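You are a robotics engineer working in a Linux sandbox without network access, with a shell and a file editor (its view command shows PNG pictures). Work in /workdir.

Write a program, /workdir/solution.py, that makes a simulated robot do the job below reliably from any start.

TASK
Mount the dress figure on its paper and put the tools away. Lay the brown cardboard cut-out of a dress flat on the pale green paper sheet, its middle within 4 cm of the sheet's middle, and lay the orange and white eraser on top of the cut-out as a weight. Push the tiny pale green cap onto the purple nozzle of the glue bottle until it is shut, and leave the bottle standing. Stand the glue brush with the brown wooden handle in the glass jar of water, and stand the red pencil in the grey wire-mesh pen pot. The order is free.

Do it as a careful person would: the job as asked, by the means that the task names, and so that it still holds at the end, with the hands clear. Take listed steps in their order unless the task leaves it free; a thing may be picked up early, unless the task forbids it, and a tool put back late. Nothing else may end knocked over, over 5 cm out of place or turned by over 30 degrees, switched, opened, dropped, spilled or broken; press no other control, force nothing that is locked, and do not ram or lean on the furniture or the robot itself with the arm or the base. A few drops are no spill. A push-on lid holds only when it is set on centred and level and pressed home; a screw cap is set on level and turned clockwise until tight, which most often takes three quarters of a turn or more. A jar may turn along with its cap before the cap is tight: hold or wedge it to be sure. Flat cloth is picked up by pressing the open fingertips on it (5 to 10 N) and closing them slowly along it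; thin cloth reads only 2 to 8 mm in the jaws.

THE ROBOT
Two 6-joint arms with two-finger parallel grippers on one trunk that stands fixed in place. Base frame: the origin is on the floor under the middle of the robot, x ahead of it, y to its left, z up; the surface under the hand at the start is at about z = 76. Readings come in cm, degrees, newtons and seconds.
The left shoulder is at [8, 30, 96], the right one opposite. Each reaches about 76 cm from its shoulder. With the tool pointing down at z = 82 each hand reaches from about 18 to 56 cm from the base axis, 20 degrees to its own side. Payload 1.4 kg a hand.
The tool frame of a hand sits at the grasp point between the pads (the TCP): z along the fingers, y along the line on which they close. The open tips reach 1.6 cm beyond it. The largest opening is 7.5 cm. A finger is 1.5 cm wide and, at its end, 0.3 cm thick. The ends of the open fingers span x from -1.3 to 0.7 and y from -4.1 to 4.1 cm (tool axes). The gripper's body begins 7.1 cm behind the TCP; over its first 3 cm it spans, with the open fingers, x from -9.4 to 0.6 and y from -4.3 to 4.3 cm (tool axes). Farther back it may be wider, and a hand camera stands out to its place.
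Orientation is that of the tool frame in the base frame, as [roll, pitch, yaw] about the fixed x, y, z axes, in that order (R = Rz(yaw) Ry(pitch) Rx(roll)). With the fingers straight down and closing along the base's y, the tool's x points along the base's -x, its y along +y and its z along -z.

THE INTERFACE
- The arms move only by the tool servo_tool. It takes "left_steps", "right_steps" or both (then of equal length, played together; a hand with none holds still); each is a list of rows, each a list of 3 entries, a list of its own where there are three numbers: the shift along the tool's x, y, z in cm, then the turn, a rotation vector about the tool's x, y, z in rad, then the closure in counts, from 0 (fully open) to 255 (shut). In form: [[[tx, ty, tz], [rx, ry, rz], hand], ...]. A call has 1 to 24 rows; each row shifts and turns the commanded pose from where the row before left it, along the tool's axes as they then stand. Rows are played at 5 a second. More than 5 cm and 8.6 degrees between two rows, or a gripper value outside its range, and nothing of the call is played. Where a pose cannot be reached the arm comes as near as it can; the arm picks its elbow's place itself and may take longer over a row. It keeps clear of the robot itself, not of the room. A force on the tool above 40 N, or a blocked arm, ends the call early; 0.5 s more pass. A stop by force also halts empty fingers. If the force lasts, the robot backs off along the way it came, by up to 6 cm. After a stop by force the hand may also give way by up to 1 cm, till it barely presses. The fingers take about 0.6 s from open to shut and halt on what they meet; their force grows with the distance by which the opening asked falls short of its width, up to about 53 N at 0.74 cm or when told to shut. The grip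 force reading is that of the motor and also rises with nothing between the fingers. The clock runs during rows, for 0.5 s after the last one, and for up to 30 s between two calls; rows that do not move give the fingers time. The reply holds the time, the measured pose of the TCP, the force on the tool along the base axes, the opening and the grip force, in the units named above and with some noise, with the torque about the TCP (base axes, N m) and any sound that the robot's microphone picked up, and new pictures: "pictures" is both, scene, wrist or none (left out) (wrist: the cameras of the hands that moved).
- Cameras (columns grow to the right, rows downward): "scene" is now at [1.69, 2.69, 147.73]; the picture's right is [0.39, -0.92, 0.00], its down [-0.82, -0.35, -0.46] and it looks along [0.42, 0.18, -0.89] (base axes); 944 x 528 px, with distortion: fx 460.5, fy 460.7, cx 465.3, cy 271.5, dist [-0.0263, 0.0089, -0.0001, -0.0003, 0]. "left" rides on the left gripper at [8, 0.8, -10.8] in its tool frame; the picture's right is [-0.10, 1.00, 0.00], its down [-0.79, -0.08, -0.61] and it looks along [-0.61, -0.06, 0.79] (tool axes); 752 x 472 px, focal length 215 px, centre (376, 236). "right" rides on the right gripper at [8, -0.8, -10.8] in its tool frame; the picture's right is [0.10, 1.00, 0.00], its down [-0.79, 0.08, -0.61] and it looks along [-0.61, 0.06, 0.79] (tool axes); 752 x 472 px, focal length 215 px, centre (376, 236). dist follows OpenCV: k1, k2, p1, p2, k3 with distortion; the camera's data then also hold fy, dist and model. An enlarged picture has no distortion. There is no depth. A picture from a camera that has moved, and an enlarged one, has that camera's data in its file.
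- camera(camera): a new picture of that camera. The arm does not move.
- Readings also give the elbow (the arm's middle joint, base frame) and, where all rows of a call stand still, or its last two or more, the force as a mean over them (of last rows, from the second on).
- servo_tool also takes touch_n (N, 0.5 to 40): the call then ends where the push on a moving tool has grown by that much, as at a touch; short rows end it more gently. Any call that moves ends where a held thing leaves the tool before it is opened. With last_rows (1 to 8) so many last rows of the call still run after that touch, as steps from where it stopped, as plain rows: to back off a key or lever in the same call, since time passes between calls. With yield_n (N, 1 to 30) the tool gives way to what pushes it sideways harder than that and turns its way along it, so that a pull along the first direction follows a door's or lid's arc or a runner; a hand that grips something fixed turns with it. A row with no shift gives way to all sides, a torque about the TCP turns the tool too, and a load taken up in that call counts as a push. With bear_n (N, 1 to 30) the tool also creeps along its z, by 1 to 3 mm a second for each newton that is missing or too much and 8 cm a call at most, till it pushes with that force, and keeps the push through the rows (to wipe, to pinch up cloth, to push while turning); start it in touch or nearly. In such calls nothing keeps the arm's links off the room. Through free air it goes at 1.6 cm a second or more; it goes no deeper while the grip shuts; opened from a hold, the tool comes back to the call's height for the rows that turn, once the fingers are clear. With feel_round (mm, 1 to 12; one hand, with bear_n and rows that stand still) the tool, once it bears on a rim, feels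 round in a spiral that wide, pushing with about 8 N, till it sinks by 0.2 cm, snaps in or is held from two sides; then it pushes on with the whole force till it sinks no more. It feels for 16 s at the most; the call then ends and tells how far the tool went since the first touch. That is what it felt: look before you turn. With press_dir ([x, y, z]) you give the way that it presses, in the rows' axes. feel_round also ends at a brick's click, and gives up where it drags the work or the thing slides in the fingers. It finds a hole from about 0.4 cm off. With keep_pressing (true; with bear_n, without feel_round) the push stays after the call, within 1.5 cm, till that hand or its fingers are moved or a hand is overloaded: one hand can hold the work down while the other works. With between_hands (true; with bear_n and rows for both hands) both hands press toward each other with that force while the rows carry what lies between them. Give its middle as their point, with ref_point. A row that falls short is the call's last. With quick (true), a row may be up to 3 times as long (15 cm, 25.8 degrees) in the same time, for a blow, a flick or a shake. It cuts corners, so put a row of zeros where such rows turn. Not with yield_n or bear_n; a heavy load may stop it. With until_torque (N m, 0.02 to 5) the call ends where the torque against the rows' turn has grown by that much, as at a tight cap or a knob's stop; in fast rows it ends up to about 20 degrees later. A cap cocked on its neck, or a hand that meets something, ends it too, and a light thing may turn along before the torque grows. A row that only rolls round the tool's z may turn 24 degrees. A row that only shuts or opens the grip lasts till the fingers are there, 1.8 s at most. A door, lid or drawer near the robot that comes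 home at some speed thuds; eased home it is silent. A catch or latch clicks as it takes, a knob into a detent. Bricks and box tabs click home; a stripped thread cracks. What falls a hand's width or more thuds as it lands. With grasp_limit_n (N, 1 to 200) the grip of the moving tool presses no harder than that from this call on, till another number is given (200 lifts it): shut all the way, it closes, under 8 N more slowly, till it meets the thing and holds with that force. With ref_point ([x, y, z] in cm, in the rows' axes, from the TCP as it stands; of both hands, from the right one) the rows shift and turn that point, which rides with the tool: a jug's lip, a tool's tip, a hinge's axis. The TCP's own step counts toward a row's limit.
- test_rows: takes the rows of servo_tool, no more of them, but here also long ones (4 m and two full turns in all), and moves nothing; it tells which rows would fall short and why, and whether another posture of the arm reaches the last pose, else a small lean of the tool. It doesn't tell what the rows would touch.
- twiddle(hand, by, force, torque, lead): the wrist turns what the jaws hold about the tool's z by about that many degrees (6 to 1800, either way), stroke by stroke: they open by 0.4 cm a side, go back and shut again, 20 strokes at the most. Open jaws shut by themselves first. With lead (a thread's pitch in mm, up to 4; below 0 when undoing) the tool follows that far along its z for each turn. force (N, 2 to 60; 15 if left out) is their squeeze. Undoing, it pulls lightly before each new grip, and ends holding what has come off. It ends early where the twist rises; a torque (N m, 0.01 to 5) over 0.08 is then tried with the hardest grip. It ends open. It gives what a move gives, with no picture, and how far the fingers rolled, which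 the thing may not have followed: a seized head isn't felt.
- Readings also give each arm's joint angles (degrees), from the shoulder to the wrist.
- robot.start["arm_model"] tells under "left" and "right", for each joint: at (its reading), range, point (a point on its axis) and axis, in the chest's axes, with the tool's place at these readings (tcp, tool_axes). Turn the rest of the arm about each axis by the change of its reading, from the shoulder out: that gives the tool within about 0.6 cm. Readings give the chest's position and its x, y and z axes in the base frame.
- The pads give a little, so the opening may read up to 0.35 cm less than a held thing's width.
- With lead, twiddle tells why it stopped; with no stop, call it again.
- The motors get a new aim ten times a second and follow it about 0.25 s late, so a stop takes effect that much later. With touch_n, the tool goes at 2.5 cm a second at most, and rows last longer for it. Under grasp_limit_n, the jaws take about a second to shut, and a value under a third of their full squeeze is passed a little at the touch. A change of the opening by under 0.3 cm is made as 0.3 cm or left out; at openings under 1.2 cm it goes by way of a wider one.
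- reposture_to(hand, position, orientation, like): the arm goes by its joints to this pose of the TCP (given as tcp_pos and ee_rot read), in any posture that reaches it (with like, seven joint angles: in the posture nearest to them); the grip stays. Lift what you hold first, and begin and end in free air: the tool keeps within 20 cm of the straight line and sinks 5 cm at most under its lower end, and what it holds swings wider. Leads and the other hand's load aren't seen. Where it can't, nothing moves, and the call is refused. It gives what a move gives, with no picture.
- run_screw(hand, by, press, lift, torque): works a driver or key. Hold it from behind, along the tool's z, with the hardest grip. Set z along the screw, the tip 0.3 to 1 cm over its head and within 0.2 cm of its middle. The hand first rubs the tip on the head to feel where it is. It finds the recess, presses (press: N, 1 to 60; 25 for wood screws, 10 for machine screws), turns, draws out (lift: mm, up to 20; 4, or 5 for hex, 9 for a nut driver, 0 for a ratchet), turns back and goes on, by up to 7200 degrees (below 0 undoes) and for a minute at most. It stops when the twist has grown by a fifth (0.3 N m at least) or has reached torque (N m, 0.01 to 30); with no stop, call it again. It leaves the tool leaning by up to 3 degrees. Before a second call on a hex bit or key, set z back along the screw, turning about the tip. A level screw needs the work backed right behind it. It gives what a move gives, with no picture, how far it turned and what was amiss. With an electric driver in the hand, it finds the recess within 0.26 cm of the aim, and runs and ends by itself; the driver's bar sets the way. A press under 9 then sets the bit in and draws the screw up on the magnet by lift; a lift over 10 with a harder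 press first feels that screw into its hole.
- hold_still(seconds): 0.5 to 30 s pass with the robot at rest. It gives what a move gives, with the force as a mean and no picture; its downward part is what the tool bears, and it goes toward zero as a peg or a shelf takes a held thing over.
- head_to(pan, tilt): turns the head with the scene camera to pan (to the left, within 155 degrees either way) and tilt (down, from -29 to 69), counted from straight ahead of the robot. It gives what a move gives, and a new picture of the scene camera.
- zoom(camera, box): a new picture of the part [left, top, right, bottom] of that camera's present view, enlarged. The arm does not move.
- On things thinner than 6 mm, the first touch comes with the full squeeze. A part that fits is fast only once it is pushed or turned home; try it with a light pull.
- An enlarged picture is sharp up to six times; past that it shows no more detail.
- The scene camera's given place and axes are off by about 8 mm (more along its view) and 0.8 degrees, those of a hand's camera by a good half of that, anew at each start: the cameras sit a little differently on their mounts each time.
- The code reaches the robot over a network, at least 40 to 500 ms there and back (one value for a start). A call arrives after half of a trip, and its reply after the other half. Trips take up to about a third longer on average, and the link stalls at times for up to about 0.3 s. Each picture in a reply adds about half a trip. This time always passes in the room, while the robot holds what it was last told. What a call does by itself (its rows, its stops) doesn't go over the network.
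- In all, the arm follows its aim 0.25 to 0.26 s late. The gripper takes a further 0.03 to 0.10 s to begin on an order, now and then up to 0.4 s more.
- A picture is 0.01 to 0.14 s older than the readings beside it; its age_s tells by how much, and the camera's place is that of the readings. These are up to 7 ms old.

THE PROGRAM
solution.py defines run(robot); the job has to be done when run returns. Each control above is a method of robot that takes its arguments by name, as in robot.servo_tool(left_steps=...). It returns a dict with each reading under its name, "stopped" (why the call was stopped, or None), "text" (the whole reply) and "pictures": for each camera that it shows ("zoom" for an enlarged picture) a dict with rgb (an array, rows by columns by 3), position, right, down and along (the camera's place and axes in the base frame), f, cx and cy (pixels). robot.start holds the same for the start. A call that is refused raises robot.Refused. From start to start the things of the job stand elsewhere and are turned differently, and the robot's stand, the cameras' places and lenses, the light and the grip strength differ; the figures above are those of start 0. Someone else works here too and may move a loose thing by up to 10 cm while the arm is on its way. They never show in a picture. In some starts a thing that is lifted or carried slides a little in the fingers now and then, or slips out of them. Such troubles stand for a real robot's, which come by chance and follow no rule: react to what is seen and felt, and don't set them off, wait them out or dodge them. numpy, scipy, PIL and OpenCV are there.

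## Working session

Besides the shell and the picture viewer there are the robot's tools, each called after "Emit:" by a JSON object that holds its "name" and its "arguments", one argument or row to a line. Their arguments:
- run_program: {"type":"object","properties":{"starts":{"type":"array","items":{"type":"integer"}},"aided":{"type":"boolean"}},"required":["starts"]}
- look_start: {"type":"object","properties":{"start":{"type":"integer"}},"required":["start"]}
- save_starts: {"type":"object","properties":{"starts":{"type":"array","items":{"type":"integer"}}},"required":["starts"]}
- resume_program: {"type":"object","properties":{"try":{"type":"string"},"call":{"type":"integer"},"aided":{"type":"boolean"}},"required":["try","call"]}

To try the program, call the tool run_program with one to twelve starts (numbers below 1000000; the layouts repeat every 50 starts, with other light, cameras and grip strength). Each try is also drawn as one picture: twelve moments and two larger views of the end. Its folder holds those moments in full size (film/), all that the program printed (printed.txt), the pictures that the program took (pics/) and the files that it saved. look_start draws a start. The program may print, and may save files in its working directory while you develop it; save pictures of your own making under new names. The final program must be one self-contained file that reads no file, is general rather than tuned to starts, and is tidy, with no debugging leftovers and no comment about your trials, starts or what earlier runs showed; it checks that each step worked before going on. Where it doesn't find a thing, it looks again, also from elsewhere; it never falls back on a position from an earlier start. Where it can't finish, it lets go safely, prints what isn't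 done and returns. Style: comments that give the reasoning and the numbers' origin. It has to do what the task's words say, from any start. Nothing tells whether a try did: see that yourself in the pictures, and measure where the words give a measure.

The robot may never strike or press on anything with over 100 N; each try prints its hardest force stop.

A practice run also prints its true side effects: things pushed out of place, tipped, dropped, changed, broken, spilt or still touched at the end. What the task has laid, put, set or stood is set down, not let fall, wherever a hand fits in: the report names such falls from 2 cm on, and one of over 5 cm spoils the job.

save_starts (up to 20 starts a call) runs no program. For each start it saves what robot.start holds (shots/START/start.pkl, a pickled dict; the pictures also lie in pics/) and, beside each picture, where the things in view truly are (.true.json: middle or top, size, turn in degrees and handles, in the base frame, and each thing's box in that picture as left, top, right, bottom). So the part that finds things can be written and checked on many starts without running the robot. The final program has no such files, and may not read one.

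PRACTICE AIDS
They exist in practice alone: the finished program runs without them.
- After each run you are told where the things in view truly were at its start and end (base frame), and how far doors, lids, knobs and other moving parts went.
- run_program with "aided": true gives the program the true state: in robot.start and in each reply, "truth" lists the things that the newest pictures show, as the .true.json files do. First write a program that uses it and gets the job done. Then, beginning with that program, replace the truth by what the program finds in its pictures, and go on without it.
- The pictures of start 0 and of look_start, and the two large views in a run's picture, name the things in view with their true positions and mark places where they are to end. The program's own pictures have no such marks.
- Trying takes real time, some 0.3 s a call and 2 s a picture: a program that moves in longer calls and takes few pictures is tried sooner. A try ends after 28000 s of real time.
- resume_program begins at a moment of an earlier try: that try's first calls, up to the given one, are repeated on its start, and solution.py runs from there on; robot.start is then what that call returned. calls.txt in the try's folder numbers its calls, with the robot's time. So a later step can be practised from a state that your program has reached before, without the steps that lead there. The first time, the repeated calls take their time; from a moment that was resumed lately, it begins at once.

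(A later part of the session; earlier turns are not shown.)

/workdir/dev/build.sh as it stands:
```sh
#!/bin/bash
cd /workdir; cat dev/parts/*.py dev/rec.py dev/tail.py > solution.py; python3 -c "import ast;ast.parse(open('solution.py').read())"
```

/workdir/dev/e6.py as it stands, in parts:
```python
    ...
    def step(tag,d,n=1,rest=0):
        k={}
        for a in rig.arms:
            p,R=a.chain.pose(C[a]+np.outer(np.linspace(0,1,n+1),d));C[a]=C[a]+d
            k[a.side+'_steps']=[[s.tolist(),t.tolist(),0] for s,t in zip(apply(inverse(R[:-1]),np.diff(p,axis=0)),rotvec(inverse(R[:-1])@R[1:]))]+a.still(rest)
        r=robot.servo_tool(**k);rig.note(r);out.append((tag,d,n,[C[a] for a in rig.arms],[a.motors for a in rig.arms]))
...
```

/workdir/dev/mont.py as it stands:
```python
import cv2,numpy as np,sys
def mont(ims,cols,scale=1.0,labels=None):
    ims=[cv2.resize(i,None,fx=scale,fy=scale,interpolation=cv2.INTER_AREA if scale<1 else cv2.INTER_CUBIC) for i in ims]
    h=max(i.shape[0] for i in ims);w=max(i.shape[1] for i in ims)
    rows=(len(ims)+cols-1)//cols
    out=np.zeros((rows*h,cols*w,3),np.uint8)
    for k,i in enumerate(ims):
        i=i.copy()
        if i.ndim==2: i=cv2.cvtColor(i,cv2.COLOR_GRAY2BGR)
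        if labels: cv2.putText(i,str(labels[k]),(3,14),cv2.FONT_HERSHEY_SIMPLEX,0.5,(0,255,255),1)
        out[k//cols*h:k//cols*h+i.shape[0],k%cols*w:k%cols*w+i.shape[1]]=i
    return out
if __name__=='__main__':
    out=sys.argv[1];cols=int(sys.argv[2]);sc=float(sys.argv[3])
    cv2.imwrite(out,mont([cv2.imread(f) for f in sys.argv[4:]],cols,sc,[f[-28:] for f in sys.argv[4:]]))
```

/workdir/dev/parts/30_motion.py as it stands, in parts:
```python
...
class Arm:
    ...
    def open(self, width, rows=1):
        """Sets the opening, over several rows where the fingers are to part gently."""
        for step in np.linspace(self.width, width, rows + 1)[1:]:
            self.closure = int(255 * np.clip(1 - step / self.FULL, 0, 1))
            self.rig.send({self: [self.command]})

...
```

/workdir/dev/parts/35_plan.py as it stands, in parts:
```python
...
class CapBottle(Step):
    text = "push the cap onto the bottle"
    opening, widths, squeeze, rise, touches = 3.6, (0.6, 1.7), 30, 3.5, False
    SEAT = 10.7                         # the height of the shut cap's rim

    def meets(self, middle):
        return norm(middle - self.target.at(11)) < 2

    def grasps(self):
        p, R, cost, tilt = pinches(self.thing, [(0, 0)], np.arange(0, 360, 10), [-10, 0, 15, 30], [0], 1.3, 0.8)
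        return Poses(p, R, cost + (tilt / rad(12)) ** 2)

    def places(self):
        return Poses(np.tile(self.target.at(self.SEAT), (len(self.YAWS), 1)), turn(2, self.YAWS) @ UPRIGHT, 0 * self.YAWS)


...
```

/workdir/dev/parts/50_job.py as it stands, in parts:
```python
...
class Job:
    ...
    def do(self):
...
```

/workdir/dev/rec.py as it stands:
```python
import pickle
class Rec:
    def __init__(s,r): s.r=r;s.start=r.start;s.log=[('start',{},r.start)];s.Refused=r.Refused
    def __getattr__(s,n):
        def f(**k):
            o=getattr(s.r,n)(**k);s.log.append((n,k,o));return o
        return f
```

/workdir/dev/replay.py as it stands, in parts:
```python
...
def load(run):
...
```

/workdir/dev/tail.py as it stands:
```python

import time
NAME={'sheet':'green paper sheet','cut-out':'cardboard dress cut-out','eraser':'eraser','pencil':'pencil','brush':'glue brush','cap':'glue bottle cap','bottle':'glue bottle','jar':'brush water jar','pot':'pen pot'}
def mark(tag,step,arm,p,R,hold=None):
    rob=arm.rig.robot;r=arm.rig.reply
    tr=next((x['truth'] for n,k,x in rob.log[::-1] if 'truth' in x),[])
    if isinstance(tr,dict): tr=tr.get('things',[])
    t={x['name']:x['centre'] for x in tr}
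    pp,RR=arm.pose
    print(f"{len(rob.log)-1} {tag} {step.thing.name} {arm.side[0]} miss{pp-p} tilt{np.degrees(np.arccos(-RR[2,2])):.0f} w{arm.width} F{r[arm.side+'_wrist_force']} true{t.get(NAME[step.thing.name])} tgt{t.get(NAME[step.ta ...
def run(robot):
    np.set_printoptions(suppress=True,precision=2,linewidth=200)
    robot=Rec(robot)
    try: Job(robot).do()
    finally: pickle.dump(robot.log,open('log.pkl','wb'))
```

View /workdir/runs/013_start2/film.png

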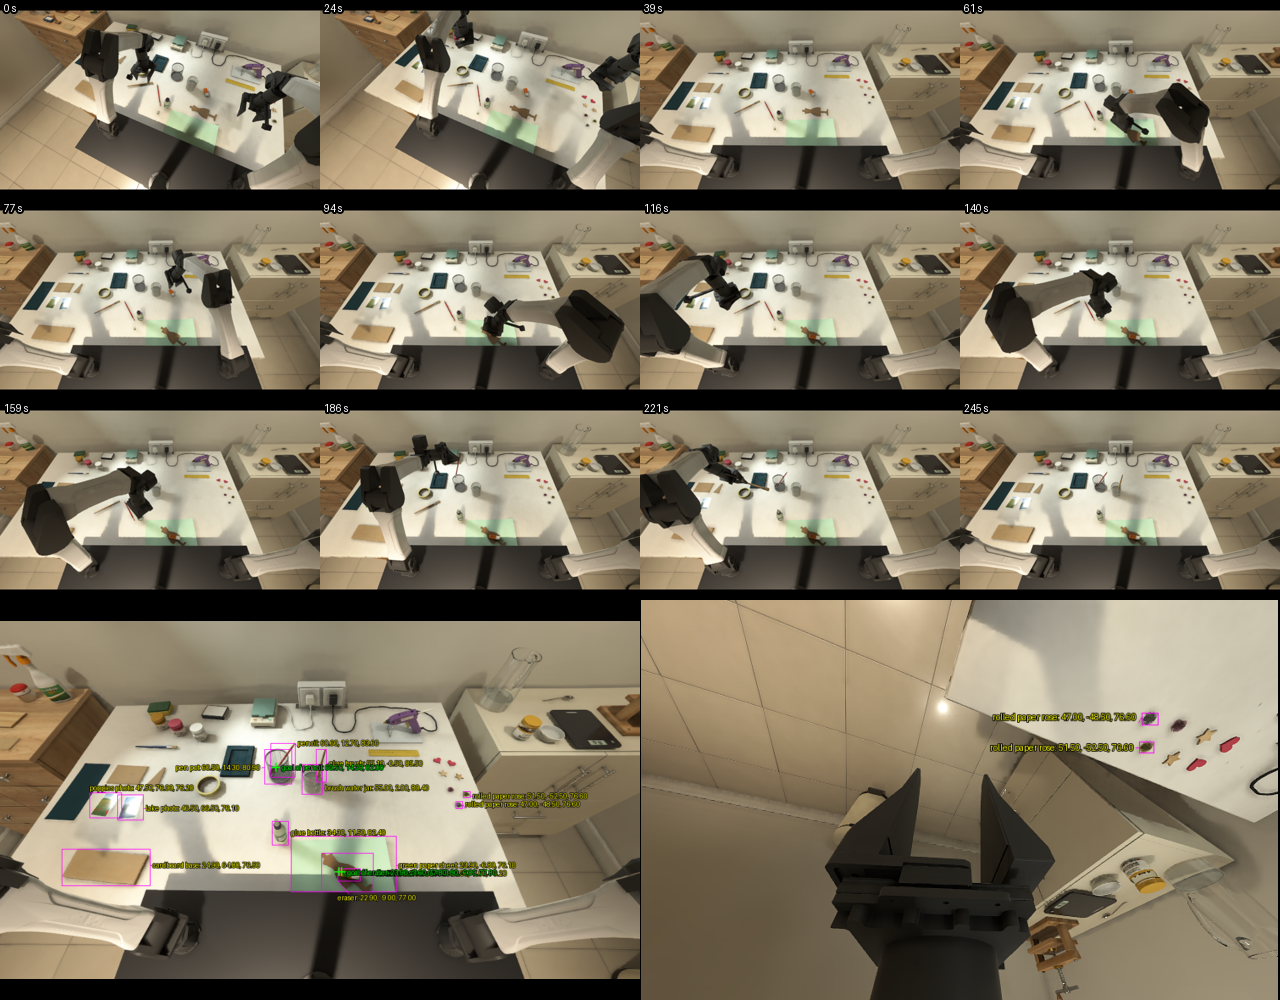

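```bash
cd /workdir; head -52 runs/013_start2/printed.txt | cut -c1-220; ls runs/013_start2/pics/*.png | xargs -n1 basename | tr '\n' ' '; python3 - <<'E'
import pickle
log=pickle.load(open('/workdir/runs/013_start2/log.pkl','rb'))
for i,(n,k,r) in enumerate(log):
    ex={a:b for a,b in r.items() if not a.startswith(('left','right','chest','head','pictures','text','truth','clock','arm_model','stopped'))}
    if ex: print(i,n,ex)
print([t for t in log[80][2]['truth'] if 'cap' in t['name']])
E
```

```text
   spot sheet 11 3 0.71 [23.84 -7.25 76.  ]
   spot cut-out 11 3 0.96 [ 40.03 -10.55  76.  ]
   spot eraser 11 1 0.71 [55.52 -8.95 76.6 ]
   spot pencil 11 3 1.0 [41.22 20.12 76.4 ]
   spot brush 11 3 0.96 [43.09 35.12 76.6 ]
   spot cap 11 3 0.85 [27.91 14.8  76.  ]
   spot bottle 11 3 0.75 [34.27 11.3  76.  ]
   spot jar 11 3 0.55 [54.47  1.27 76.  ]
   spot pot 11 3 0.69 [60.1 14.1 76. ]
   spot cut-out 1 1 0.8 [ 39.91 -10.14  76.  ]
13 hover cut-out r miss[ 0.01 -0.27  4.97] tilt0 w5.61 F[-1.7, -1.0, 0.8] true[40.2, -10.6, 76.2] tgt[24.0, -7.0, 76.2] bel[ 39.91 -10.14  76.  ] [23.84 -7.25 76.  ]
15 down cut-out r miss[-0.03 -0.01  0.07] tilt0 w5.61 F[0.2, -0.5, 3.9] true[40.2, -10.6, 76.2] tgt[24.0, -7.0, 76.2] bel[ 39.91 -10.14  76.  ] [23.84 -7.25 76.  ]
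16 shut cut-out r miss[-0.17 -0.09  0.05] tilt0 w3.09 F[-1.3, -0.2, 4.3] true[39.9, -10.8, 76.2] tgt[24.0, -7.0, 76.2] bel[ 39.91 -10.14  76.  ] [23.84 -7.25 76.  ]
18 lifted cut-out r miss[-0.06 -0.1   4.88] tilt1 w3.09 F[-1.1, -1.0, -3.5] true[40.0, -10.7, 80.9] tgt[24.0, -7.0, 76.2] bel[ 39.84 -10.14  80.83] [23.84 -7.25 76.  ]
23 over cut-out r miss[-0.01 -0.04  3.79] tilt1 w3.09 F[1.7, 2.7, 0.6] true[23.8, -7.9, 79.9] tgt[24.0, -7.0, 76.2] bel[23.83 -7.3  79.84] [23.84 -7.25 76.  ]
touched True
25 placed cut-out r miss[-0.06  0.05  0.14] tilt1 w3.09 F[-2.0, 0.2, 6.5] true[23.8, -7.8, 76.3] tgt[24.0, -7.0, 76.2] bel[23.77 -7.19 76.19] [23.84 -7.25 76.  ]
29 left cut-out r miss[-0.2  -0.06  5.22] tilt1 w5.58 F[-0.3, -1.0, -2.5] true[23.7, -7.8, 76.3] tgt[23.9, -6.9, 76.2] bel[23.64 -7.31 81.28] [23.84 -7.25 76.  ]
   spot eraser 1 1 0.75 [55.75 -8.68 76.6 ]
32 hover eraser r miss[-0.18 -0.23  5.19] tilt23 w4.98 F[-12.2, -3.6, -0.4] true[55.2, -9.2, 76.6] tgt[23.7, -7.8, 76.3] bel[55.75 -8.68 76.6 ] [23.84 -7.25 76.05]
34 down eraser r miss[-0.07  0.02  0.02] tilt22 w4.98 F[1.5, -1.0, 2.8] true[55.2, -9.2, 76.6] tgt[23.7, -7.8, 76.3] bel[55.75 -8.68 76.6 ] [23.84 -7.25 76.05]
35 shut eraser r miss[-0.17 -0.04 -0.15] tilt22 w2.22 F[0.8, -0.2, 2.6] true[55.2, -9.4, 76.6] tgt[23.7, -7.8, 76.3] bel[55.75 -8.68 76.6 ] [23.84 -7.25 76.05]
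37 lifted eraser r miss[-0.21 -0.13  4.62] tilt22 w2.19 F[-0.8, 0.1, -2.8] true[55.1, -9.4, 81.2] tgt[23.7, -7.8, 76.3] bel[55.68 -8.73 81.38] [23.84 -7.25 76.05]
   spot cut-out 1 1 0.79 [23.24 -7.21 76.05]
41 over eraser r miss[0.49 0.04 3.86] tilt22 w2.19 F[0.2, -0.7, 2.9] true[23.3, -9.1, 80.7] tgt[23.7, -7.8, 76.3] bel[23.15 -7.87 80.81] [23.24 -7.21 76.05]
touched True
43 placed eraser r miss[0.03 0.08 0.13] tilt22 w2.19 F[-0.6, -0.3, 7.1] true[22.9, -9.0, 77.0] tgt[23.7, -7.6, 76.2] bel[22.69 -7.82 77.08] [23.24 -7.21 76.05]
47 left eraser r miss[-0.29  0.22  5.23] tilt22 w4.98 F[0.2, -0.4, -1.8] true[22.9, -9.0, 77.0] tgt[23.9, -7.6, 76.2] bel[22.37 -7.68 82.18] [23.24 -7.21 76.05]
   spot cap 1 1 0.87 [27.71 14.95 76.  ]
53 hover cap l miss[ 0.24 -0.11  4.89] tilt0 w3.6 F[0.3, 0.2, 1.7] true[28.0, 15.0, 77.1] tgt[34.3, 11.5, 82.4] bel[27.71 14.95 76.  ] [34.27 11.3  76.  ]
61 down cap l miss[ 0.08  0.04 -0.05] tilt1 w3.6 F[-2.0, 0.7, 1.0] true[28.0, 15.0, 77.1] tgt[34.3, 11.5, 82.4] bel[27.71 14.95 76.  ] [34.27 11.3  76.  ]
62 shut cap l miss[ 0.22 -0.07  0.01] tilt1 w1.17 F[2.8, -2.7, -0.5] true[28.2, 15.0, 77.3] tgt[34.3, 11.5, 82.4] bel[27.71 14.95 76.  ] [34.27 11.3  76.  ]
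64 lifted cap l miss[ 0.02 -0.15  5.2 ] tilt1 w1.17 F[3.5, -2.7, -1.3] true[28.0, 14.9, 82.4] tgt[34.3, 11.5, 82.4] bel[27.58 14.69 81.19] [34.27 11.3  76.  ]
   spot bottle 1 1 0.74 [33.92 11.37 76.  ]
69 over cap l miss[ 0.41 -0.18  3.37] tilt1 w1.17 F[-1.8, 0.5, -0.6] true[34.6, 11.3, 91.4] tgt[34.3, 11.5, 82.4] bel[34.32 11.17 90.07] [33.92 11.37 76.  ]
70 aligned cap l miss[ 0.   -0.04  2.6 ] tilt1 w1.17 F[3.0, -2.7, 2.3] true[34.2, 11.5, 90.6] tgt[34.3, 11.5, 82.4] bel[33.87 11.31 89.3 ] [33.92 11.37 76.  ]
73 on cap l miss[0.16 0.   0.16] tilt1 w1.17 F[0.6, -0.7, 5.0] true[34.4, 11.6, 88.2] tgt[34.4, 11.6, 82.4] bel[34.09 11.38 86.86] [33.92 11.37 76.  ]
[33.94 11.42 88.93]
77 pushed cap l miss[ 0.07 -0.   -0.02] tilt0 w1.17 F[-3.2, 3.5, 0.1] true[34.3, 11.5, 88.0] tgt[34.3, 11.5, 82.4] bel[34.   11.37 86.68] [33.92 11.37 76.  ]
83 left cap l miss[0.02 0.07 4.93] tilt1 w3.57 F[-0.6, -0.2, -1.1] true[34.3, 11.5, 88.0] tgt[34.3, 11.5, 82.4] bel[33.94 11.45 91.63] [33.92 11.37 76.  ]
   spot pencil 1 1 0.78 [41.44 20.31 76.4 ]
87 hover pencil l miss[-0.13 -0.11  5.08] tilt10 w3.18 F[-0.4, -0.6, 2.0] true[41.0, 20.0, 76.4] tgt[60.5, 14.3, 80.9] bel[41.44 20.31 76.4 ] [60.1 14.1 76. ]
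90 down pencil l miss[-0.15 -0.02 -0.12] tilt10 w3.18 F[-2.6, 0.6, 5.3] true[41.0, 20.0, 76.4] tgt[60.5, 14.3, 80.9] bel[41.44 20.31 76.4 ] [60.1 14.1 76. ]
91 shut pencil l miss[-0.03 -0.01 -0.12] tilt10 w0.6 F[0.1, 0.6, 5.4] true[41.0, 20.1, 76.4] tgt[60.5, 14.3, 80.9] bel[41.44 20.31 76.4 ] [60.1 14.1 76. ]
93 lifted pencil l miss[-0.03  0.09  4.89] tilt10 w0.6 F[0.2, 0.3, -2.5] true[40.9, 20.1, 81.3] tgt[60.5, 14.3, 80.9] bel[41.43 20.41 81.41] [60.1 14.1 76. ]
   spot pot 1 1 0.0 None
   spot pot 1 1 0.0 None
97 over pencil l miss[-0.03  0.15 11.42] tilt82 w0.57 F[-0.3, -0.9, 1.4] true[60.6, 13.2, 96.0] tgt[60.5, 14.3, 80.9] bel[60.51 13.05 96.79] [60.1 14.1 76. ]
touched True
99 placed pencil l miss[0.05 0.2  0.09] tilt82 w0.54 F[-4.0, -0.4, 2.9] true[60.8, 13.3, 84.7] tgt[60.5, 14.3, 80.9] bel[60.63 13.1  85.46] [60.1 14.1 76. ]
103 left pencil l miss[-1.28  3.96  1.5 ] tilt82 w3.15 F[4.4, -0.9, -1.3] true[60.6, 12.7, 83.6] tgt[60.5, 14.3, 80.9] bel[59.25 16.86 86.87] [60.1 14.1 76. ]
   spot brush 1 1 0.69 [43.16 35.22 76.6 ]
000_left.png 000_right.png 000_scene.png 002_left.png 002_right.png 003_left.png 003_right.png 005_left.png 005_right.png 006_left.png 006_right.png 008_left.png 008_right.png 009_left.png 009_right.png 013_scene.png 019_right.png 025_right.png 030_right.png 031_scene.png 038_right.png 042_right.png 048_right.png 052_right.png 053_scene.png 060_right.png 068_left.png 081_left.png 085_left.png 086_scene.png 087_zoom.png 089_left.png 090_zoom.png 092_left.png 093_zoom.png 097_left.png 098_zoom.png 102_left.png 107_left.png 114_left.png 118_left.png 119_scene.png 125_left.png 130_left.png 137_left.png 142_left.png 143_scene.png 149_left.png 13 camera {'taken': ''}
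18 camera {'taken': ''}
22 camera {'taken': ''}
23 camera {'taken': ''}
29 camera {'taken': ''}
32 camera {'taken': ''}
37 camera {'taken': ''}
40 camera {'taken': ''}
41 camera {'taken': ''}
47 camera {'taken': ''}
53 camera {'taken': ''}
64 camera {'taken': ''}
67 camera {'taken': ''}
68 camera {'taken': ''}
69 zoom {'4.54 times; it has an f, cx and cy of its own': ''}
71 camera {'taken': ''}
72 zoom {'5.75 times; it has an f, cx and cy of its own': ''}
74 camera {'taken': ''}
75 zoom {'5.05 times; it has an f, cx and cy of its own': ''}
76 servo_tool {'heard': 'snap'}
78 camera {'taken': ''}
79 zoom {'5.01 times; it has an f, cx and cy of its own': ''}
83 camera {'taken': ''}
87 camera {'taken': ''}
93 camera {'taken': ''}
96 camera {'taken': ''}
97 camera {'taken': ''}
103 camera {'taken': ''}
107 camera {'taken': ''}
113 camera {'taken': ''}
117 camera {'taken': ''}
118 camera {'taken': ''}
124 camera {'taken': ''}
[{'name': 'glue bottle cap', 'centre': [34.3, 11.5, 88.0], 'size': [1.5, 1.5, 2.3], 'yaw': -74.0, 'tilt': 0, 'foot_top_z': [86.9, 89.2]}]
```

```bash
cd /workdir
cd runs/013_start2/pics; python3 /workdir/dev/mont.py /tmp/m.png 4 0.62 081_left.png 087_zoom.png 090_zoom.png 098_zoom.png 102_left.png 118_left.png 125_left.png 142_left.png 149_left.png 025_right.png 052_right.png 060_right.png
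```

```text
(no output)
```

View /tmp/m.png

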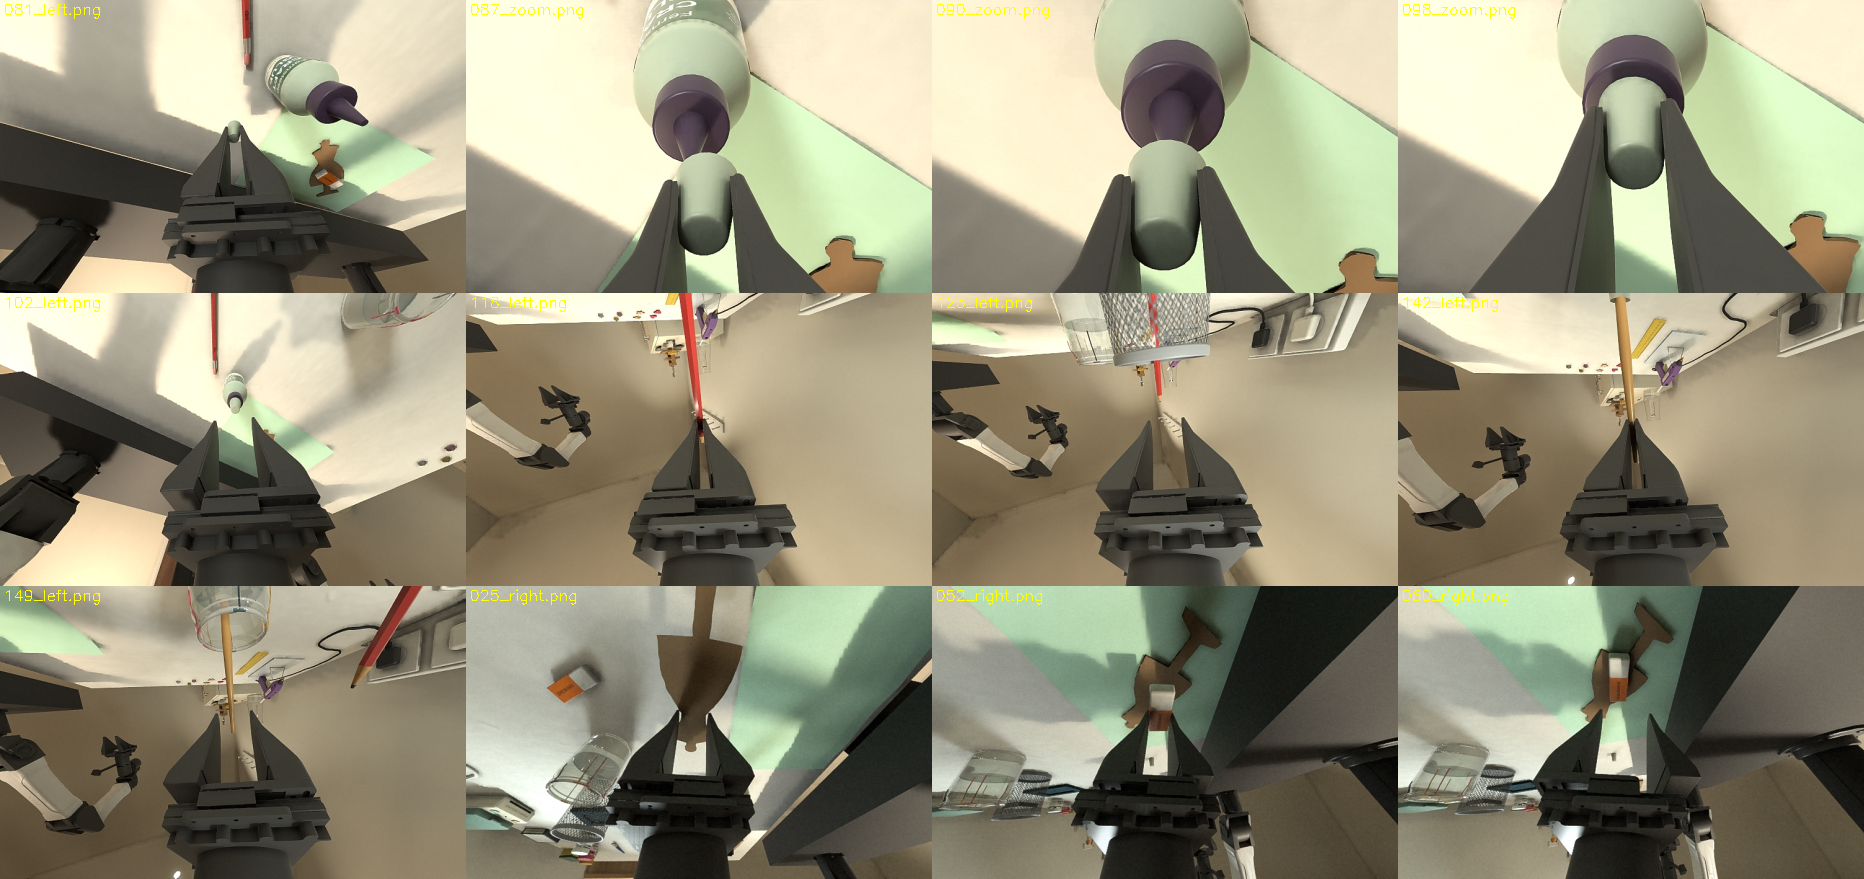

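```bash
cd /workdir; sed -i 's/SEAT = 10.7 /SEAT = 10.9 /' dev/parts/35_plan.py
cat > dev/tail.py <<'E'

import time,builtins,traceback
NAME={'sheet':'green paper sheet','cut-out':'cardboard dress cut-out','eraser':'eraser','pencil':'pencil','brush':'glue brush','cap':'glue bottle cap','bottle':'glue bottle','jar':'brush water jar','pot':'pen pot'}
_dbg=open('debug.txt','w')
def print(*a,**k):
    builtins.print(*a,**k,file=_dbg,flush=True)
    if str(a[0]).startswith(('TROUBLE','Not done','Done')): builtins.print(*a,**k)
def mark(tag,step,arm,p,R,hold=None):
    rob=arm.rig.robot;r=arm.rig.reply
    tr=next((x['truth'] for n,k,x in rob.log[::-1] if 'truth' in x),[])
    t={x['name']:x['centre'] for x in tr}
    pp,RR=arm.pose
    print(f"{len(rob.log)-1} {tag} {step.thing.name} {arm.side[0]} miss{pp-p} tilt{np.degrees(np.arccos(-RR[2,2])):.0f} w{arm.width} true{t.get(NAME[step.thing.name])} tgt{t.get(NAME[step.target.name])} bel{pp+RR@hold[0] if hold else step.thing.p} {step.target.p}")
def run(robot):
    np.set_printoptions(suppress=True,precision=2,linewidth=200)
    robot=Rec(robot)
    try: Job(robot).do()
    except Exception: builtins.print(traceback.format_exc()[-600:])
    finally: pickle.dump(robot.log,open('log.pkl','wb'))
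E
dev/build.sh; df -h /workdir | tail -1; du -sh runs/013_start2
```

```text
/dev/vda        252G  3.0G   79G   4% /
80M	runs/013_start2
```

Emit:
{"name": "run_program", "arguments": {
  "starts": [101,105,106,107,108,109,110,111],
  "aided": true
}}

```text
start 101: the program ran to its end; ended at 239 s after 134 calls; force stops 0; side effects: none; picture: runs/014_start101/film.png
truly, at the start (base frame, cm): cardboard dress cut-out middle [45.0, -15.0, 76.2], turned 0.0 degrees; green paper sheet middle [29.0, -12.0, 76.2], its own corners [[18.1, 2.6, 76.1], [18.9, -27.0, 77.0], [39.9, -26.3, 77.4], [39.1, 3.1, 76.1]], 100% lying open; eraser middle [46.7, -1.3, 76.6], turned -86.0 degrees; glue bottle middle [38.4, 6.5, 82.4], turned 68.0 degrees; glue brush middle [37.9, 39.9, 76.6], turned 162.0 degrees; brush water jar middle [55.1, -0.4, 80.4], turned 126.0 degrees; pencil middle [29.0, 30.3, 76.4], turned 18.0 degrees; pen pot middle [52.6, 16.6, 80.9], turned -63.0 degrees; glue bottle cap middle [33.0, 10.0, 77.1], turned -90.0 degrees; masking tape roll middle [60.0, 35.0, 76.9], turned -90.0 degrees; rolled paper rose middle [52.0, -53.5, 76.6], turned -90.0 degrees; rolled paper rose middle [58.5, -52.5, 76.6], turned -90.0 degrees; cardboard base middle [29.9, 59.8, 76.5], turned 0.0 degrees; rolled paper rose middle [56.5, -57.5, 76.6], turned -90.0 degrees; photo frame middle [72.6, 26.6, 76.5], turned -90.0 degrees; lake photo middle [51.5, 61.5, 76.1], its own corners [[46.3, 64.1, 76.0], [47.1, 57.7, 76.0], [56.7, 58.9, 76.0], [55.9, 65.3, 76.0]], 100% lying open
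truly, at the end (base frame, cm): cardboard dress cut-out middle [28.0, -11.6, 76.2], turned -91.0 degrees; green paper sheet middle [28.8, -11.1, 76.2], its own corners [[17.9, 3.4, 76.0], [18.6, -26.1, 77.0], [39.6, -25.5, 77.4], [38.9, 4.0, 76.1]], 100% lying open; eraser middle [26.0, -11.8, 77.0], turned -160.0 degrees; glue bottle middle [38.4, 6.5, 82.4], turned 68.0 degrees; glue brush middle [56.4, -2.0, 84.3], turned 133.0 degrees; brush water jar middle [55.1, -0.4, 80.4], turned 126.0 degrees; pencil middle [52.7, 15.0, 83.6], turned -82.0 degrees; pen pot middle [52.6, 16.6, 80.9], turned -63.0 degrees; cardboard base middle [29.9, 59.8, 76.5], turned 0.0 degrees; lake photo middle [51.5, 61.5, 76.1], its own corners [[46.3, 64.1, 76.0], [47.1, 57.7, 76.0], [56.7, 58.9, 76.0], [55.9, 65.3, 76.0]], 100% lying open
truly, parts that move: glue gun stand turns from 0 (shut) to 95 (open) degrees: 0.2 at the start, 0.2 to 0.2 on the way, 0.2 at the end; printer power key slides from 0 (shut) to 2 (open) mm: -0 at the start, -0 to -0 on the way, -0 at the end; printer print key slides from 0 (shut) to 2 (open) mm: -0 at the start, -0 to -0 on the way, -0 at the end

start 105: the program ran to its end; ended at 274 s after 136 calls; force stops 0; side effects: none; picture: runs/014_start105/film.png
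truly, at the start (base frame, cm): cardboard dress cut-out middle [58.2, -20.2, 76.2], turned 36.0 degrees; green paper sheet middle [29.0, -12.0, 76.2], its own corners [[18.1, 2.6, 76.1], [18.9, -27.0, 77.0], [39.9, -26.3, 77.4], [39.1, 3.1, 76.1]], 100% lying open; eraser middle [57.5, -6.3, 76.6], turned -9.0 degrees; glue bottle middle [43.4, 3.9, 82.4], turned 162.0 degrees; glue brush middle [31.2, 37.5, 76.6], turned -131.0 degrees; brush water jar middle [45.0, 12.0, 80.4], turned -162.0 degrees; pencil middle [31.8, 19.3, 76.4], turned -9.0 degrees; pen pot middle [65.8, 8.9, 80.9], turned 68.0 degrees; masking tape roll middle [60.0, 35.0, 76.9], turned -90.0 degrees; glue bottle cap middle [33.0, 10.0, 77.1], turned -90.0 degrees; rolled paper rose middle [52.0, -53.5, 76.6], turned -90.0 degrees; rolled paper rose middle [58.5, -52.5, 76.6], turned -90.0 degrees; cardboard base middle [29.9, 59.8, 76.5], turned 0.0 degrees; rolled paper rose middle [56.5, -57.5, 76.6], turned -90.0 degrees; photo frame middle [72.6, 26.6, 76.5], turned -90.0 degrees; lake photo middle [51.5, 61.5, 76.1], its own corners [[46.3, 64.1, 76.0], [47.1, 57.7, 76.0], [56.7, 58.9, 76.0], [55.9, 65.3, 76.0]], 100% lying open
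truly, at the end (base frame, cm): cardboard dress cut-out middle [29.0, -10.9, 76.2], turned -84.0 degrees; green paper sheet middle [29.0, -10.6, 76.2], its own corners [[17.7, 3.6, 76.1], [19.4, -25.9, 77.0], [40.4, -24.5, 77.4], [38.6, 4.7, 76.0]], 100% lying open; eraser middle [27.1, -10.6, 77.0], turned 129.0 degrees; glue bottle middle [43.4, 3.9, 82.4], turned 162.0 degrees; glue brush middle [45.2, 10.0, 84.3], turned 91.0 degrees; brush water jar middle [45.0, 12.0, 80.4], turned -162.0 degrees; pencil middle [66.9, 7.7, 83.6], turned -56.0 degrees; pen pot middle [65.8, 8.9, 80.9], turned 68.0 degrees; cardboard base middle [29.9, 59.8, 76.5], turned 0.0 degrees; lake photo middle [51.5, 61.5, 76.1], its own corners [[46.3, 64.1, 76.0], [47.1, 57.7, 76.0], [56.7, 58.9, 76.0], [55.9, 65.3, 76.0]], 100% lying open; rolled paper rose middle [52.0, -53.5, 76.6], turned -90.0 degrees
truly, parts that move: glue gun stand turns from 0 (shut) to 95 (open) degrees: 0.2 at the start, 0.2 to 0.2 on the way, 0.2 at the end; printer power key slides from 0 (shut) to 2 (open) mm: -0 at the start, -0 to -0 on the way, -0 at the end; printer print key slides from 0 (shut) to 2 (open) mm: -0 at the start, -0 to -0 on the way, -0 at the end; printer lid turns from 0 (shut) to 105 (open) degrees: -0 at the start, -0 to -0 on the way, -0 at the end

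start 106: the program ran to its end; ended at 245 s after 125 calls; force stops 0; side effects: none; picture: runs/014_start106/film.png
truly, at the start (base frame, cm): cardboard dress cut-out middle [52.2, -18.3, 76.2], turned 73.0 degrees; green paper sheet middle [29.0, -12.0, 76.2], its own corners [[18.1, 2.6, 76.1], [18.9, -27.0, 77.0], [39.9, -26.3, 77.4], [39.1, 3.1, 76.1]], 100% lying open; eraser middle [65.8, -10.9, 76.6], turned -42.0 degrees; glue bottle middle [42.0, 13.4, 82.4], turned 77.0 degrees; glue brush middle [40.4, 38.6, 76.6], turned -14.0 degrees; brush water jar middle [50.9, -1.9, 80.4], turned -67.0 degrees; pencil middle [36.4, 22.0, 76.4], turned 4.0 degrees; pen pot middle [54.4, 11.3, 80.9], turned -38.0 degrees; masking tape roll middle [60.0, 35.0, 76.9], turned -90.0 degrees; glue bottle cap middle [33.0, 10.0, 77.1], turned -90.0 degrees; rolled paper rose middle [52.0, -53.5, 76.6], turned -90.0 degrees; rolled paper rose middle [58.5, -52.5, 76.6], turned -90.0 degrees; cardboard base middle [29.9, 59.8, 76.5], turned 0.0 degrees; rolled paper rose middle [56.5, -57.5, 76.6], turned -90.0 degrees; photo frame middle [72.6, 26.6, 76.5], turned -90.0 degrees; lake photo middle [51.5, 61.5, 76.1], its own corners [[46.3, 64.1, 76.0], [47.1, 57.7, 76.0], [56.7, 58.9, 76.0], [55.9, 65.3, 76.0]], 100% lying open
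truly, at the end (base frame, cm): cardboard dress cut-out middle [28.8, -12.7, 76.2], turned 31.0 degrees; green paper sheet middle [28.5, -12.5, 76.2], its own corners [[17.6, 2.0, 76.2], [18.4, -27.5, 77.2], [39.4, -26.8, 77.7], [38.6, 2.6, 76.1]], 100% lying open; eraser middle [28.4, -12.1, 76.9], turned 115.0 degrees; glue bottle middle [42.0, 13.4, 82.4], turned 77.0 degrees; glue brush middle [51.3, 0.2, 84.5], turned -95.0 degrees; brush water jar middle [50.8, -1.9, 80.4], turned -69.0 degrees; pencil middle [54.7, 9.7, 83.6], turned -77.0 degrees; pen pot middle [54.4, 11.3, 80.9], turned -38.0 degrees; cardboard base middle [29.9, 59.8, 76.5], turned 0.0 degrees; lake photo middle [51.5, 61.5, 76.1], its own corners [[46.3, 64.1, 76.0], [47.1, 57.7, 76.0], [56.7, 58.9, 76.0], [55.9, 65.3, 76.0]], 100% lying open; rolled paper rose middle [52.0, -53.5, 76.6], turned -90.0 degrees
truly, parts that move: glue gun stand turns from 0 (shut) to 95 (open) degrees: 0.2 at the start, 0.2 to 0.2 on the way, 0.2 at the end; printer print key slides from 0 (shut) to 2 (open) mm: -0 at the start, -0 to -0 on the way, -0 at the end

start 107: the program ran to its end; ended at 202 s after 112 calls; force stops 0; side effects: water jar tipped; spilled 71 ml or g; water jar was pushed out of place; something was spilt; picture: runs/014_start107/film.png
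truly, at the start (base frame, cm): cardboard dress cut-out middle [46.8, -14.7, 76.2], turned -178.0 degrees; green paper sheet middle [29.0, -12.0, 76.2], its own corners [[18.1, 2.6, 76.1], [18.9, -27.0, 77.0], [39.9, -26.3, 77.4], [39.1, 3.1, 76.1]], 100% lying open; eraser middle [57.8, -0.2, 76.6], turned -74.0 degrees; glue bottle middle [43.3, 10.3, 82.4], turned -49.0 degrees; glue brush middle [47.7, 28.6, 76.6], turned 52.0 degrees; brush water jar middle [47.9, -1.8, 80.4], turned -9.0 degrees; pencil middle [28.2, 29.4, 76.4], turned -88.0 degrees; pen pot middle [55.6, 10.8, 80.9], turned 2.0 degrees; masking tape roll middle [60.0, 35.0, 76.9], turned -90.0 degrees; glue bottle cap middle [33.0, 10.0, 77.1], turned -90.0 degrees; rolled paper rose middle [52.0, -53.5, 76.6], turned -90.0 degrees; rolled paper rose middle [58.5, -52.5, 76.6], turned -90.0 degrees; cardboard base middle [29.9, 59.8, 76.5], turned 0.0 degrees; rolled paper rose middle [56.5, -57.5, 76.6], turned -90.0 degrees; photo frame middle [72.6, 26.6, 76.5], turned -90.0 degrees; lake photo middle [51.5, 61.5, 76.1], its own corners [[46.3, 64.1, 76.0], [47.1, 57.7, 76.0], [56.7, 58.9, 76.0], [55.9, 65.3, 76.0]], 100% lying open
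truly, at the end (base frame, cm): cardboard dress cut-out middle [28.3, -11.5, 76.3], turned -90.0 degrees; green paper sheet middle [28.9, -11.0, 76.1], its own corners [[18.1, 3.6, 76.1], [18.7, -25.9, 77.0], [39.7, -25.4, 77.4], [39.0, 4.1, 76.0]], 100% lying open; eraser middle [57.8, -0.2, 76.6], turned -74.0 degrees; glue bottle middle [43.3, 10.3, 82.4], turned -49.0 degrees; glue brush middle [53.4, 6.8, 85.0], turned -147.0 degrees; brush water jar middle [50.3, 3.7, 80.4], turned -33.0 degrees; pencil middle [56.1, 9.5, 83.5], turned -86.0 degrees; pen pot middle [56.0, 11.1, 80.9], turned 5.0 degrees; cardboard base middle [29.9, 59.8, 76.5], turned 0.0 degrees; lake photo middle [51.5, 61.5, 76.1], its own corners [[46.3, 64.1, 76.0], [47.1, 57.7, 76.0], [56.7, 58.9, 76.0], [55.9, 65.3, 76.0]], 100% lying open; rolled paper rose middle [52.0, -53.5, 76.6], turned -90.0 degrees
truly, parts that move: glue gun stand turns from 0 (shut) to 95 (open) degrees: 0.2 at the start, 0.2 to 0.2 on the way, 0.2 at the end; printer power key slides from 0 (shut) to 2 (open) mm: -0 at the start, -0 to -0 on the way, -0 at the end; printer print key slides from 0 (shut) to 2 (open) mm: -0 at the start, -0 to -0 on the way, -0 at the end
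TROUBLE lay the eraser on the cut-out no grasp

start 108: the program ran to its end; ended at 205 s after 117 calls; force stops 0; side effects: none; picture: runs/014_start108/film.png
truly, at the start (base frame, cm): cardboard dress cut-out middle [60.9, -13.5, 76.2], turned -35.0 degrees; green paper sheet middle [34.0, -7.0, 76.2], its own corners [[23.1, 7.6, 76.1], [23.9, -22.0, 77.0], [44.9, -21.3, 77.4], [44.1, 8.1, 76.1]], 100% lying open; eraser middle [62.5, 0.1, 76.6], turned 88.0 degrees; glue bottle middle [50.4, 15.6, 82.4], turned 175.0 degrees; glue brush middle [37.1, 41.8, 76.6], turned 90.0 degrees; brush water jar middle [58.5, 9.6, 80.4], turned -95.0 degrees; pencil middle [43.1, 24.1, 76.4], turned -150.0 degrees; pen pot middle [68.8, 18.7, 80.9], turned -16.0 degrees; glue bottle cap middle [38.0, 15.0, 77.1], turned -90.0 degrees; rolled paper rose middle [57.0, -48.5, 76.6], turned -90.0 degrees; masking tape roll middle [65.0, 40.0, 76.9], turned -90.0 degrees; rolled paper rose middle [63.5, -47.5, 76.6], turned -90.0 degrees; rolled paper rose middle [61.5, -52.5, 76.6], turned -90.0 degrees; cardboard base middle [34.9, 64.8, 76.5], turned 0.0 degrees; wooden star middle [71.0, -47.2, 76.2], turned -80.0 degrees; wooden star middle [69.6, -52.6, 76.2], turned -50.0 degrees
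truly, at the end (base frame, cm): cardboard dress cut-out middle [33.4, -7.5, 76.3], turned 21.0 degrees; green paper sheet middle [33.3, -7.0, 76.2], its own corners [[22.3, 7.5, 76.1], [23.2, -22.1, 77.0], [44.2, -21.3, 77.4], [43.3, 8.1, 76.1]], 100% lying open; eraser middle [62.5, 0.1, 76.6], turned 88.0 degrees; glue bottle middle [50.3, 15.7, 82.4], turned 175.0 degrees; glue brush middle [60.5, 9.2, 84.3], turned 177.0 degrees; brush water jar middle [58.5, 9.6, 80.4], turned -95.0 degrees; pencil middle [69.8, 17.5, 83.5], turned 136.0 degrees; pen pot middle [68.8, 18.7, 80.9], turned -16.0 degrees; cardboard base middle [34.9, 64.8, 76.5], turned 0.0 degrees
truly, parts that move: glue gun stand turns from 0 (shut) to 95 (open) degrees: 0.2 at the start, 0.2 to 0.2 on the way, 0.2 at the end; printer print key slides from 0 (shut) to 2 (open) mm: -0 at the start, -0 to -0 on the way, -0 at the end; printer lid turns from 0 (shut) to 105 (open) degrees: -0 at the start, -0 to -0 on the way, -0 at the end; printer power key slides from 0 (shut) to 2 (open) mm: -0 at the start, -0 to -0 on the way, -0 at the end
TROUBLE lay the eraser on the cut-out the eraser is not where it was

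start 109: the program ran to its end; ended at 260 s after 133 calls; force stops 0; side effects: none; picture: runs/014_start109/film.png
truly, at the start (base frame, cm): cardboard dress cut-out middle [42.3, -10.6, 76.2], turned -7.0 degrees; green paper sheet middle [24.0, -12.0, 76.2], its own corners [[13.1, 2.6, 76.1], [13.9, -27.0, 77.0], [34.9, -26.3, 77.4], [34.1, 3.1, 76.1]], 100% lying open; eraser middle [52.7, -15.1, 76.6], turned 5.0 degrees; glue bottle middle [38.8, 7.3, 82.4], turned -106.0 degrees; glue brush middle [23.6, 21.4, 76.6], turned 95.0 degrees; brush water jar middle [56.2, 1.9, 80.4], turned 90.0 degrees; pencil middle [39.0, 31.3, 76.4], turned 92.0 degrees; pen pot middle [46.1, 19.3, 80.9], turned -7.0 degrees; masking tape roll middle [55.0, 35.0, 76.9], turned -90.0 degrees; glue bottle cap middle [28.0, 10.0, 77.1], turned -90.0 degrees; rolled paper rose middle [47.0, -53.5, 76.6], turned -90.0 degrees; rolled paper rose middle [53.5, -52.5, 76.6], turned -90.0 degrees; photo frame middle [67.6, 26.6, 76.5], turned -90.0 degrees; rolled paper rose middle [51.5, -57.5, 76.6], turned -90.0 degrees; wooden star middle [61.0, -52.2, 76.2], turned -80.0 degrees; ruler middle [71.5, -35.0, 76.1], turned -91.0 degrees
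truly, at the end (base frame, cm): cardboard dress cut-out middle [23.8, -11.1, 76.2], turned -51.0 degrees; green paper sheet middle [23.3, -10.8, 76.1], its own corners [[12.4, 3.7, 76.1], [13.1, -25.8, 77.0], [34.1, -25.2, 77.4], [33.4, 4.3, 76.1]], 100% lying open; eraser middle [23.2, -11.0, 76.9], turned 83.0 degrees; glue bottle middle [38.9, 7.3, 82.4], turned -107.0 degrees; glue brush middle [56.4, -0.1, 84.3], turned 106.0 degrees; brush water jar middle [56.2, 1.9, 80.4], turned 90.0 degrees; pencil middle [46.8, 17.8, 83.6], turned -73.0 degrees; pen pot middle [46.1, 19.3, 80.9], turned -7.0 degrees; cardboard base middle [24.9, 59.8, 76.5], turned 0.0 degrees; lake photo middle [46.5, 61.5, 76.1], its own corners [[41.3, 64.1, 76.0], [42.1, 57.7, 76.0], [51.7, 58.9, 76.0], [50.9, 65.3, 76.0]], 100% lying open; rolled paper rose middle [47.0, -53.5, 76.6], turned -90.0 degrees; poppies photo middle [47.5, 71.0, 76.2], its own corners [[43.2, 74.9, 76.0], [42.2, 68.6, 76.0], [51.8, 67.1, 76.0], [52.8, 73.4, 76.0]], 100% lying open; rolled paper rose middle [51.5, -57.5, 76.6], turned -90.0 degrees
truly, parts that move: glue gun switch slides from 0 (shut) to 7 (open) mm: 0 at the start, 0 to 0 on the way, 0 at the end; glue gun stand turns from 0 (shut) to 95 (open) degrees: 0.2 at the start, 0.2 to 0.2 on the way, 0.2 at the end; printer power key slides from 0 (shut) to 2 (open) mm: -0 at the start, -0 to -0 on the way, -0 at the end; printer print key slides from 0 (shut) to 2 (open) mm: -0 at the start, -0 to -0 on the way, -0 at the end

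start 110: the program ran to its end; ended at 204 s after 114 calls; force stops 1, the hardest at 40 N; side effects: none; picture: runs/014_start110/film.png
truly, at the start (base frame, cm): cardboard dress cut-out middle [40.0, -20.0, 76.2], turned 0.0 degrees; green paper sheet middle [24.0, -17.0, 76.2], its own corners [[13.1, -2.4, 76.1], [13.9, -32.0, 77.0], [34.9, -31.3, 77.4], [34.1, -1.9, 76.1]], 100% lying open; eraser middle [50.6, -19.6, 76.6], turned 9.0 degrees; glue bottle middle [38.3, -6.5, 82.4], turned 143.0 degrees; glue brush middle [40.3, 37.1, 76.6], turned 24.0 degrees; brush water jar middle [55.6, -9.4, 80.4], turned -11.0 degrees; pencil middle [25.5, 15.0, 76.4], turned 148.0 degrees; pen pot middle [46.8, 11.3, 80.9], turned -100.0 degrees; masking tape roll middle [55.0, 30.0, 76.9], turned -90.0 degrees; lake photo middle [46.5, 56.5, 76.1], its own corners [[41.3, 59.1, 76.0], [42.1, 52.7, 76.0], [51.7, 53.9, 76.0], [50.9, 60.3, 76.0]], 100% lying open; glue bottle cap middle [28.0, 5.0, 77.1], turned -90.0 degrees; cardboard strut middle [60.0, 51.0, 76.2], turned -102.0 degrees; cardboard base middle [24.9, 54.8, 76.5], turned 0.0 degrees; photo frame middle [67.6, 21.6, 76.5], turned -90.0 degrees; rolled paper rose middle [47.0, -58.5, 76.6], turned -90.0 degrees; rolled paper rose middle [53.5, -57.5, 76.6], turned -90.0 degrees
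truly, at the end (base frame, cm): cardboard dress cut-out middle [39.8, -20.2, 76.2], turned 1.0 degrees; green paper sheet middle [24.0, -17.0, 76.2], its own corners [[13.1, -2.4, 76.1], [13.9, -32.0, 77.0], [34.9, -31.3, 77.4], [34.1, -1.9, 76.1]], 100% lying open; eraser middle [39.5, -19.8, 76.9], turned 90.0 degrees; glue bottle middle [38.3, -6.4, 82.4], turned 143.0 degrees; glue brush middle [40.3, 37.1, 76.6], turned 24.0 degrees; brush water jar middle [55.6, -9.4, 80.4], turned -11.0 degrees; pencil middle [48.3, 11.1, 83.5], turned 178.0 degrees; pen pot middle [46.8, 11.3, 80.9], turned -100.0 degrees; cardboard base middle [24.9, 54.8, 76.5], turned 0.0 degrees; lake photo middle [46.5, 56.5, 76.1], its own corners [[41.3, 59.1, 76.0], [42.1, 52.7, 76.0], [51.7, 53.9, 76.0], [50.9, 60.3, 76.0]], 100% lying open; rolled paper rose middle [47.0, -58.5, 76.6], turned -90.0 degrees; poppies photo middle [47.5, 66.0, 76.2], its own corners [[43.2, 69.9, 76.0], [42.2, 63.6, 76.0], [51.8, 62.1, 76.0], [52.8, 68.4, 76.0]], 100% lying open; rolled paper rose middle [51.5, -62.5, 76.6], turned -90.0 degrees
truly, parts that move: printer power key slides from 0 (shut) to 2 (open) mm: -0 at the start, -0 to -0 on the way, -0 at the end; printer print key slides from 0 (shut) to 2 (open) mm: -0 at the start, -0 to -0 on the way, -0 at the end; glue gun stand turns from 0 (shut) to 95 (open) degrees: 0.2 at the start, 0.2 to 0.2 on the way, 0.2 at the end; glue gun switch slides from 0 (shut) to 7 (open) mm: 0 at the start, 0 to 0 on the way, 0 at the end; glue stick in the gun slides from 0 (shut) to 52 (open) mm: 0 at the start, 0 to 0 on the way, 0 at the end
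TROUBLE lay the cut-out on the sheet stopped in row 3 (right hand): the held thing left the tool; the commanded pose is now the measured one
TROUBLE stand the brush in the jar stopped in row 1 (left hand): the force on the tool passed its limit at 40 N (the readings are from after the stop); the commanded pose is now the measured one

start 111: the program ran to its end; ended at 286 s after 151 calls; force stops 0; side effects: none; picture: runs/014_start111/film.png
truly, at the start (base frame, cm): cardboard dress cut-out middle [44.8, -28.8, 76.2], turned 8.0 degrees; green paper sheet middle [29.0, -17.0, 76.2], its own corners [[18.1, -2.4, 76.1], [18.9, -32.0, 77.0], [39.9, -31.3, 77.4], [39.1, -1.9, 76.1]], 100% lying open; eraser middle [45.1, -11.5, 76.6], turned 31.0 degrees; glue bottle middle [46.9, -5.5, 82.4], turned -174.0 degrees; glue brush middle [31.0, 26.9, 76.6], turned 154.0 degrees; brush water jar middle [62.8, -7.3, 80.4], turned -169.0 degrees; pencil middle [52.5, 18.1, 76.4], turned -156.0 degrees; pen pot middle [60.2, 4.5, 80.9], turned -58.0 degrees; masking tape roll middle [60.0, 30.0, 76.9], turned -90.0 degrees; glue bottle cap middle [33.0, 5.0, 77.1], turned -90.0 degrees; cardboard base middle [29.9, 54.8, 76.5], turned 0.0 degrees; lake photo middle [51.5, 56.5, 76.1], its own corners [[46.3, 59.1, 76.0], [47.1, 52.7, 76.0], [56.7, 53.9, 76.0], [55.9, 60.3, 76.0]], 100% lying open; rolled paper rose middle [52.0, -58.5, 76.6], turned -90.0 degrees; cardboard strut middle [65.0, 51.0, 76.2], turned -102.0 degrees; rolled paper rose middle [58.5, -57.5, 76.6], turned -90.0 degrees; photo frame middle [72.6, 21.6, 76.5], turned -90.0 degrees
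truly, at the end (base frame, cm): cardboard dress cut-out middle [29.0, -15.1, 76.2], turned -92.0 degrees; green paper sheet middle [29.1, -15.1, 76.2], its own corners [[18.5, -0.4, 76.0], [18.7, -29.8, 77.0], [39.7, -29.6, 77.4], [39.5, -0.1, 76.1]], 100% lying open; eraser middle [28.3, -13.9, 77.0], turned 68.0 degrees; glue bottle middle [46.9, -5.5, 82.4], turned -174.0 degrees; glue brush middle [62.9, -9.3, 84.3], turned 95.0 degrees; brush water jar middle [62.8, -7.3, 80.4], turned -169.0 degrees; pencil middle [60.7, 3.1, 83.5], turned 104.0 degrees; pen pot middle [60.2, 4.5, 80.9], turned -58.0 degrees; cardboard base middle [29.9, 54.8, 76.5], turned 0.0 degrees; lake photo middle [51.5, 56.5, 76.1], its own corners [[46.3, 59.1, 76.0], [47.1, 52.7, 76.0], [56.7, 53.9, 76.0], [55.9, 60.3, 76.0]], 100% lying open; rolled paper rose middle [52.0, -58.5, 76.6], turned -90.0 degrees; poppies photo middle [52.5, 66.0, 76.2], its own corners [[48.2, 69.9, 76.0], [47.2, 63.6, 76.0], [56.8, 62.1, 76.0], [57.8, 68.4, 76.0]], 100% lying open
truly, parts that move: printer power key slides from 0 (shut) to 2 (open) mm: -0 at the start, -0 to -0 on the way, -0 at the end; printer print key slides from 0 (shut) to 2 (open) mm: -0 at the start, -0 to -0 on the way, -0 at the end; glue gun stand turns from 0 (shut) to 95 (open) degrees: 0.2 at the start, 0.2 to 0.2 on the way, 0.2 at the end
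```

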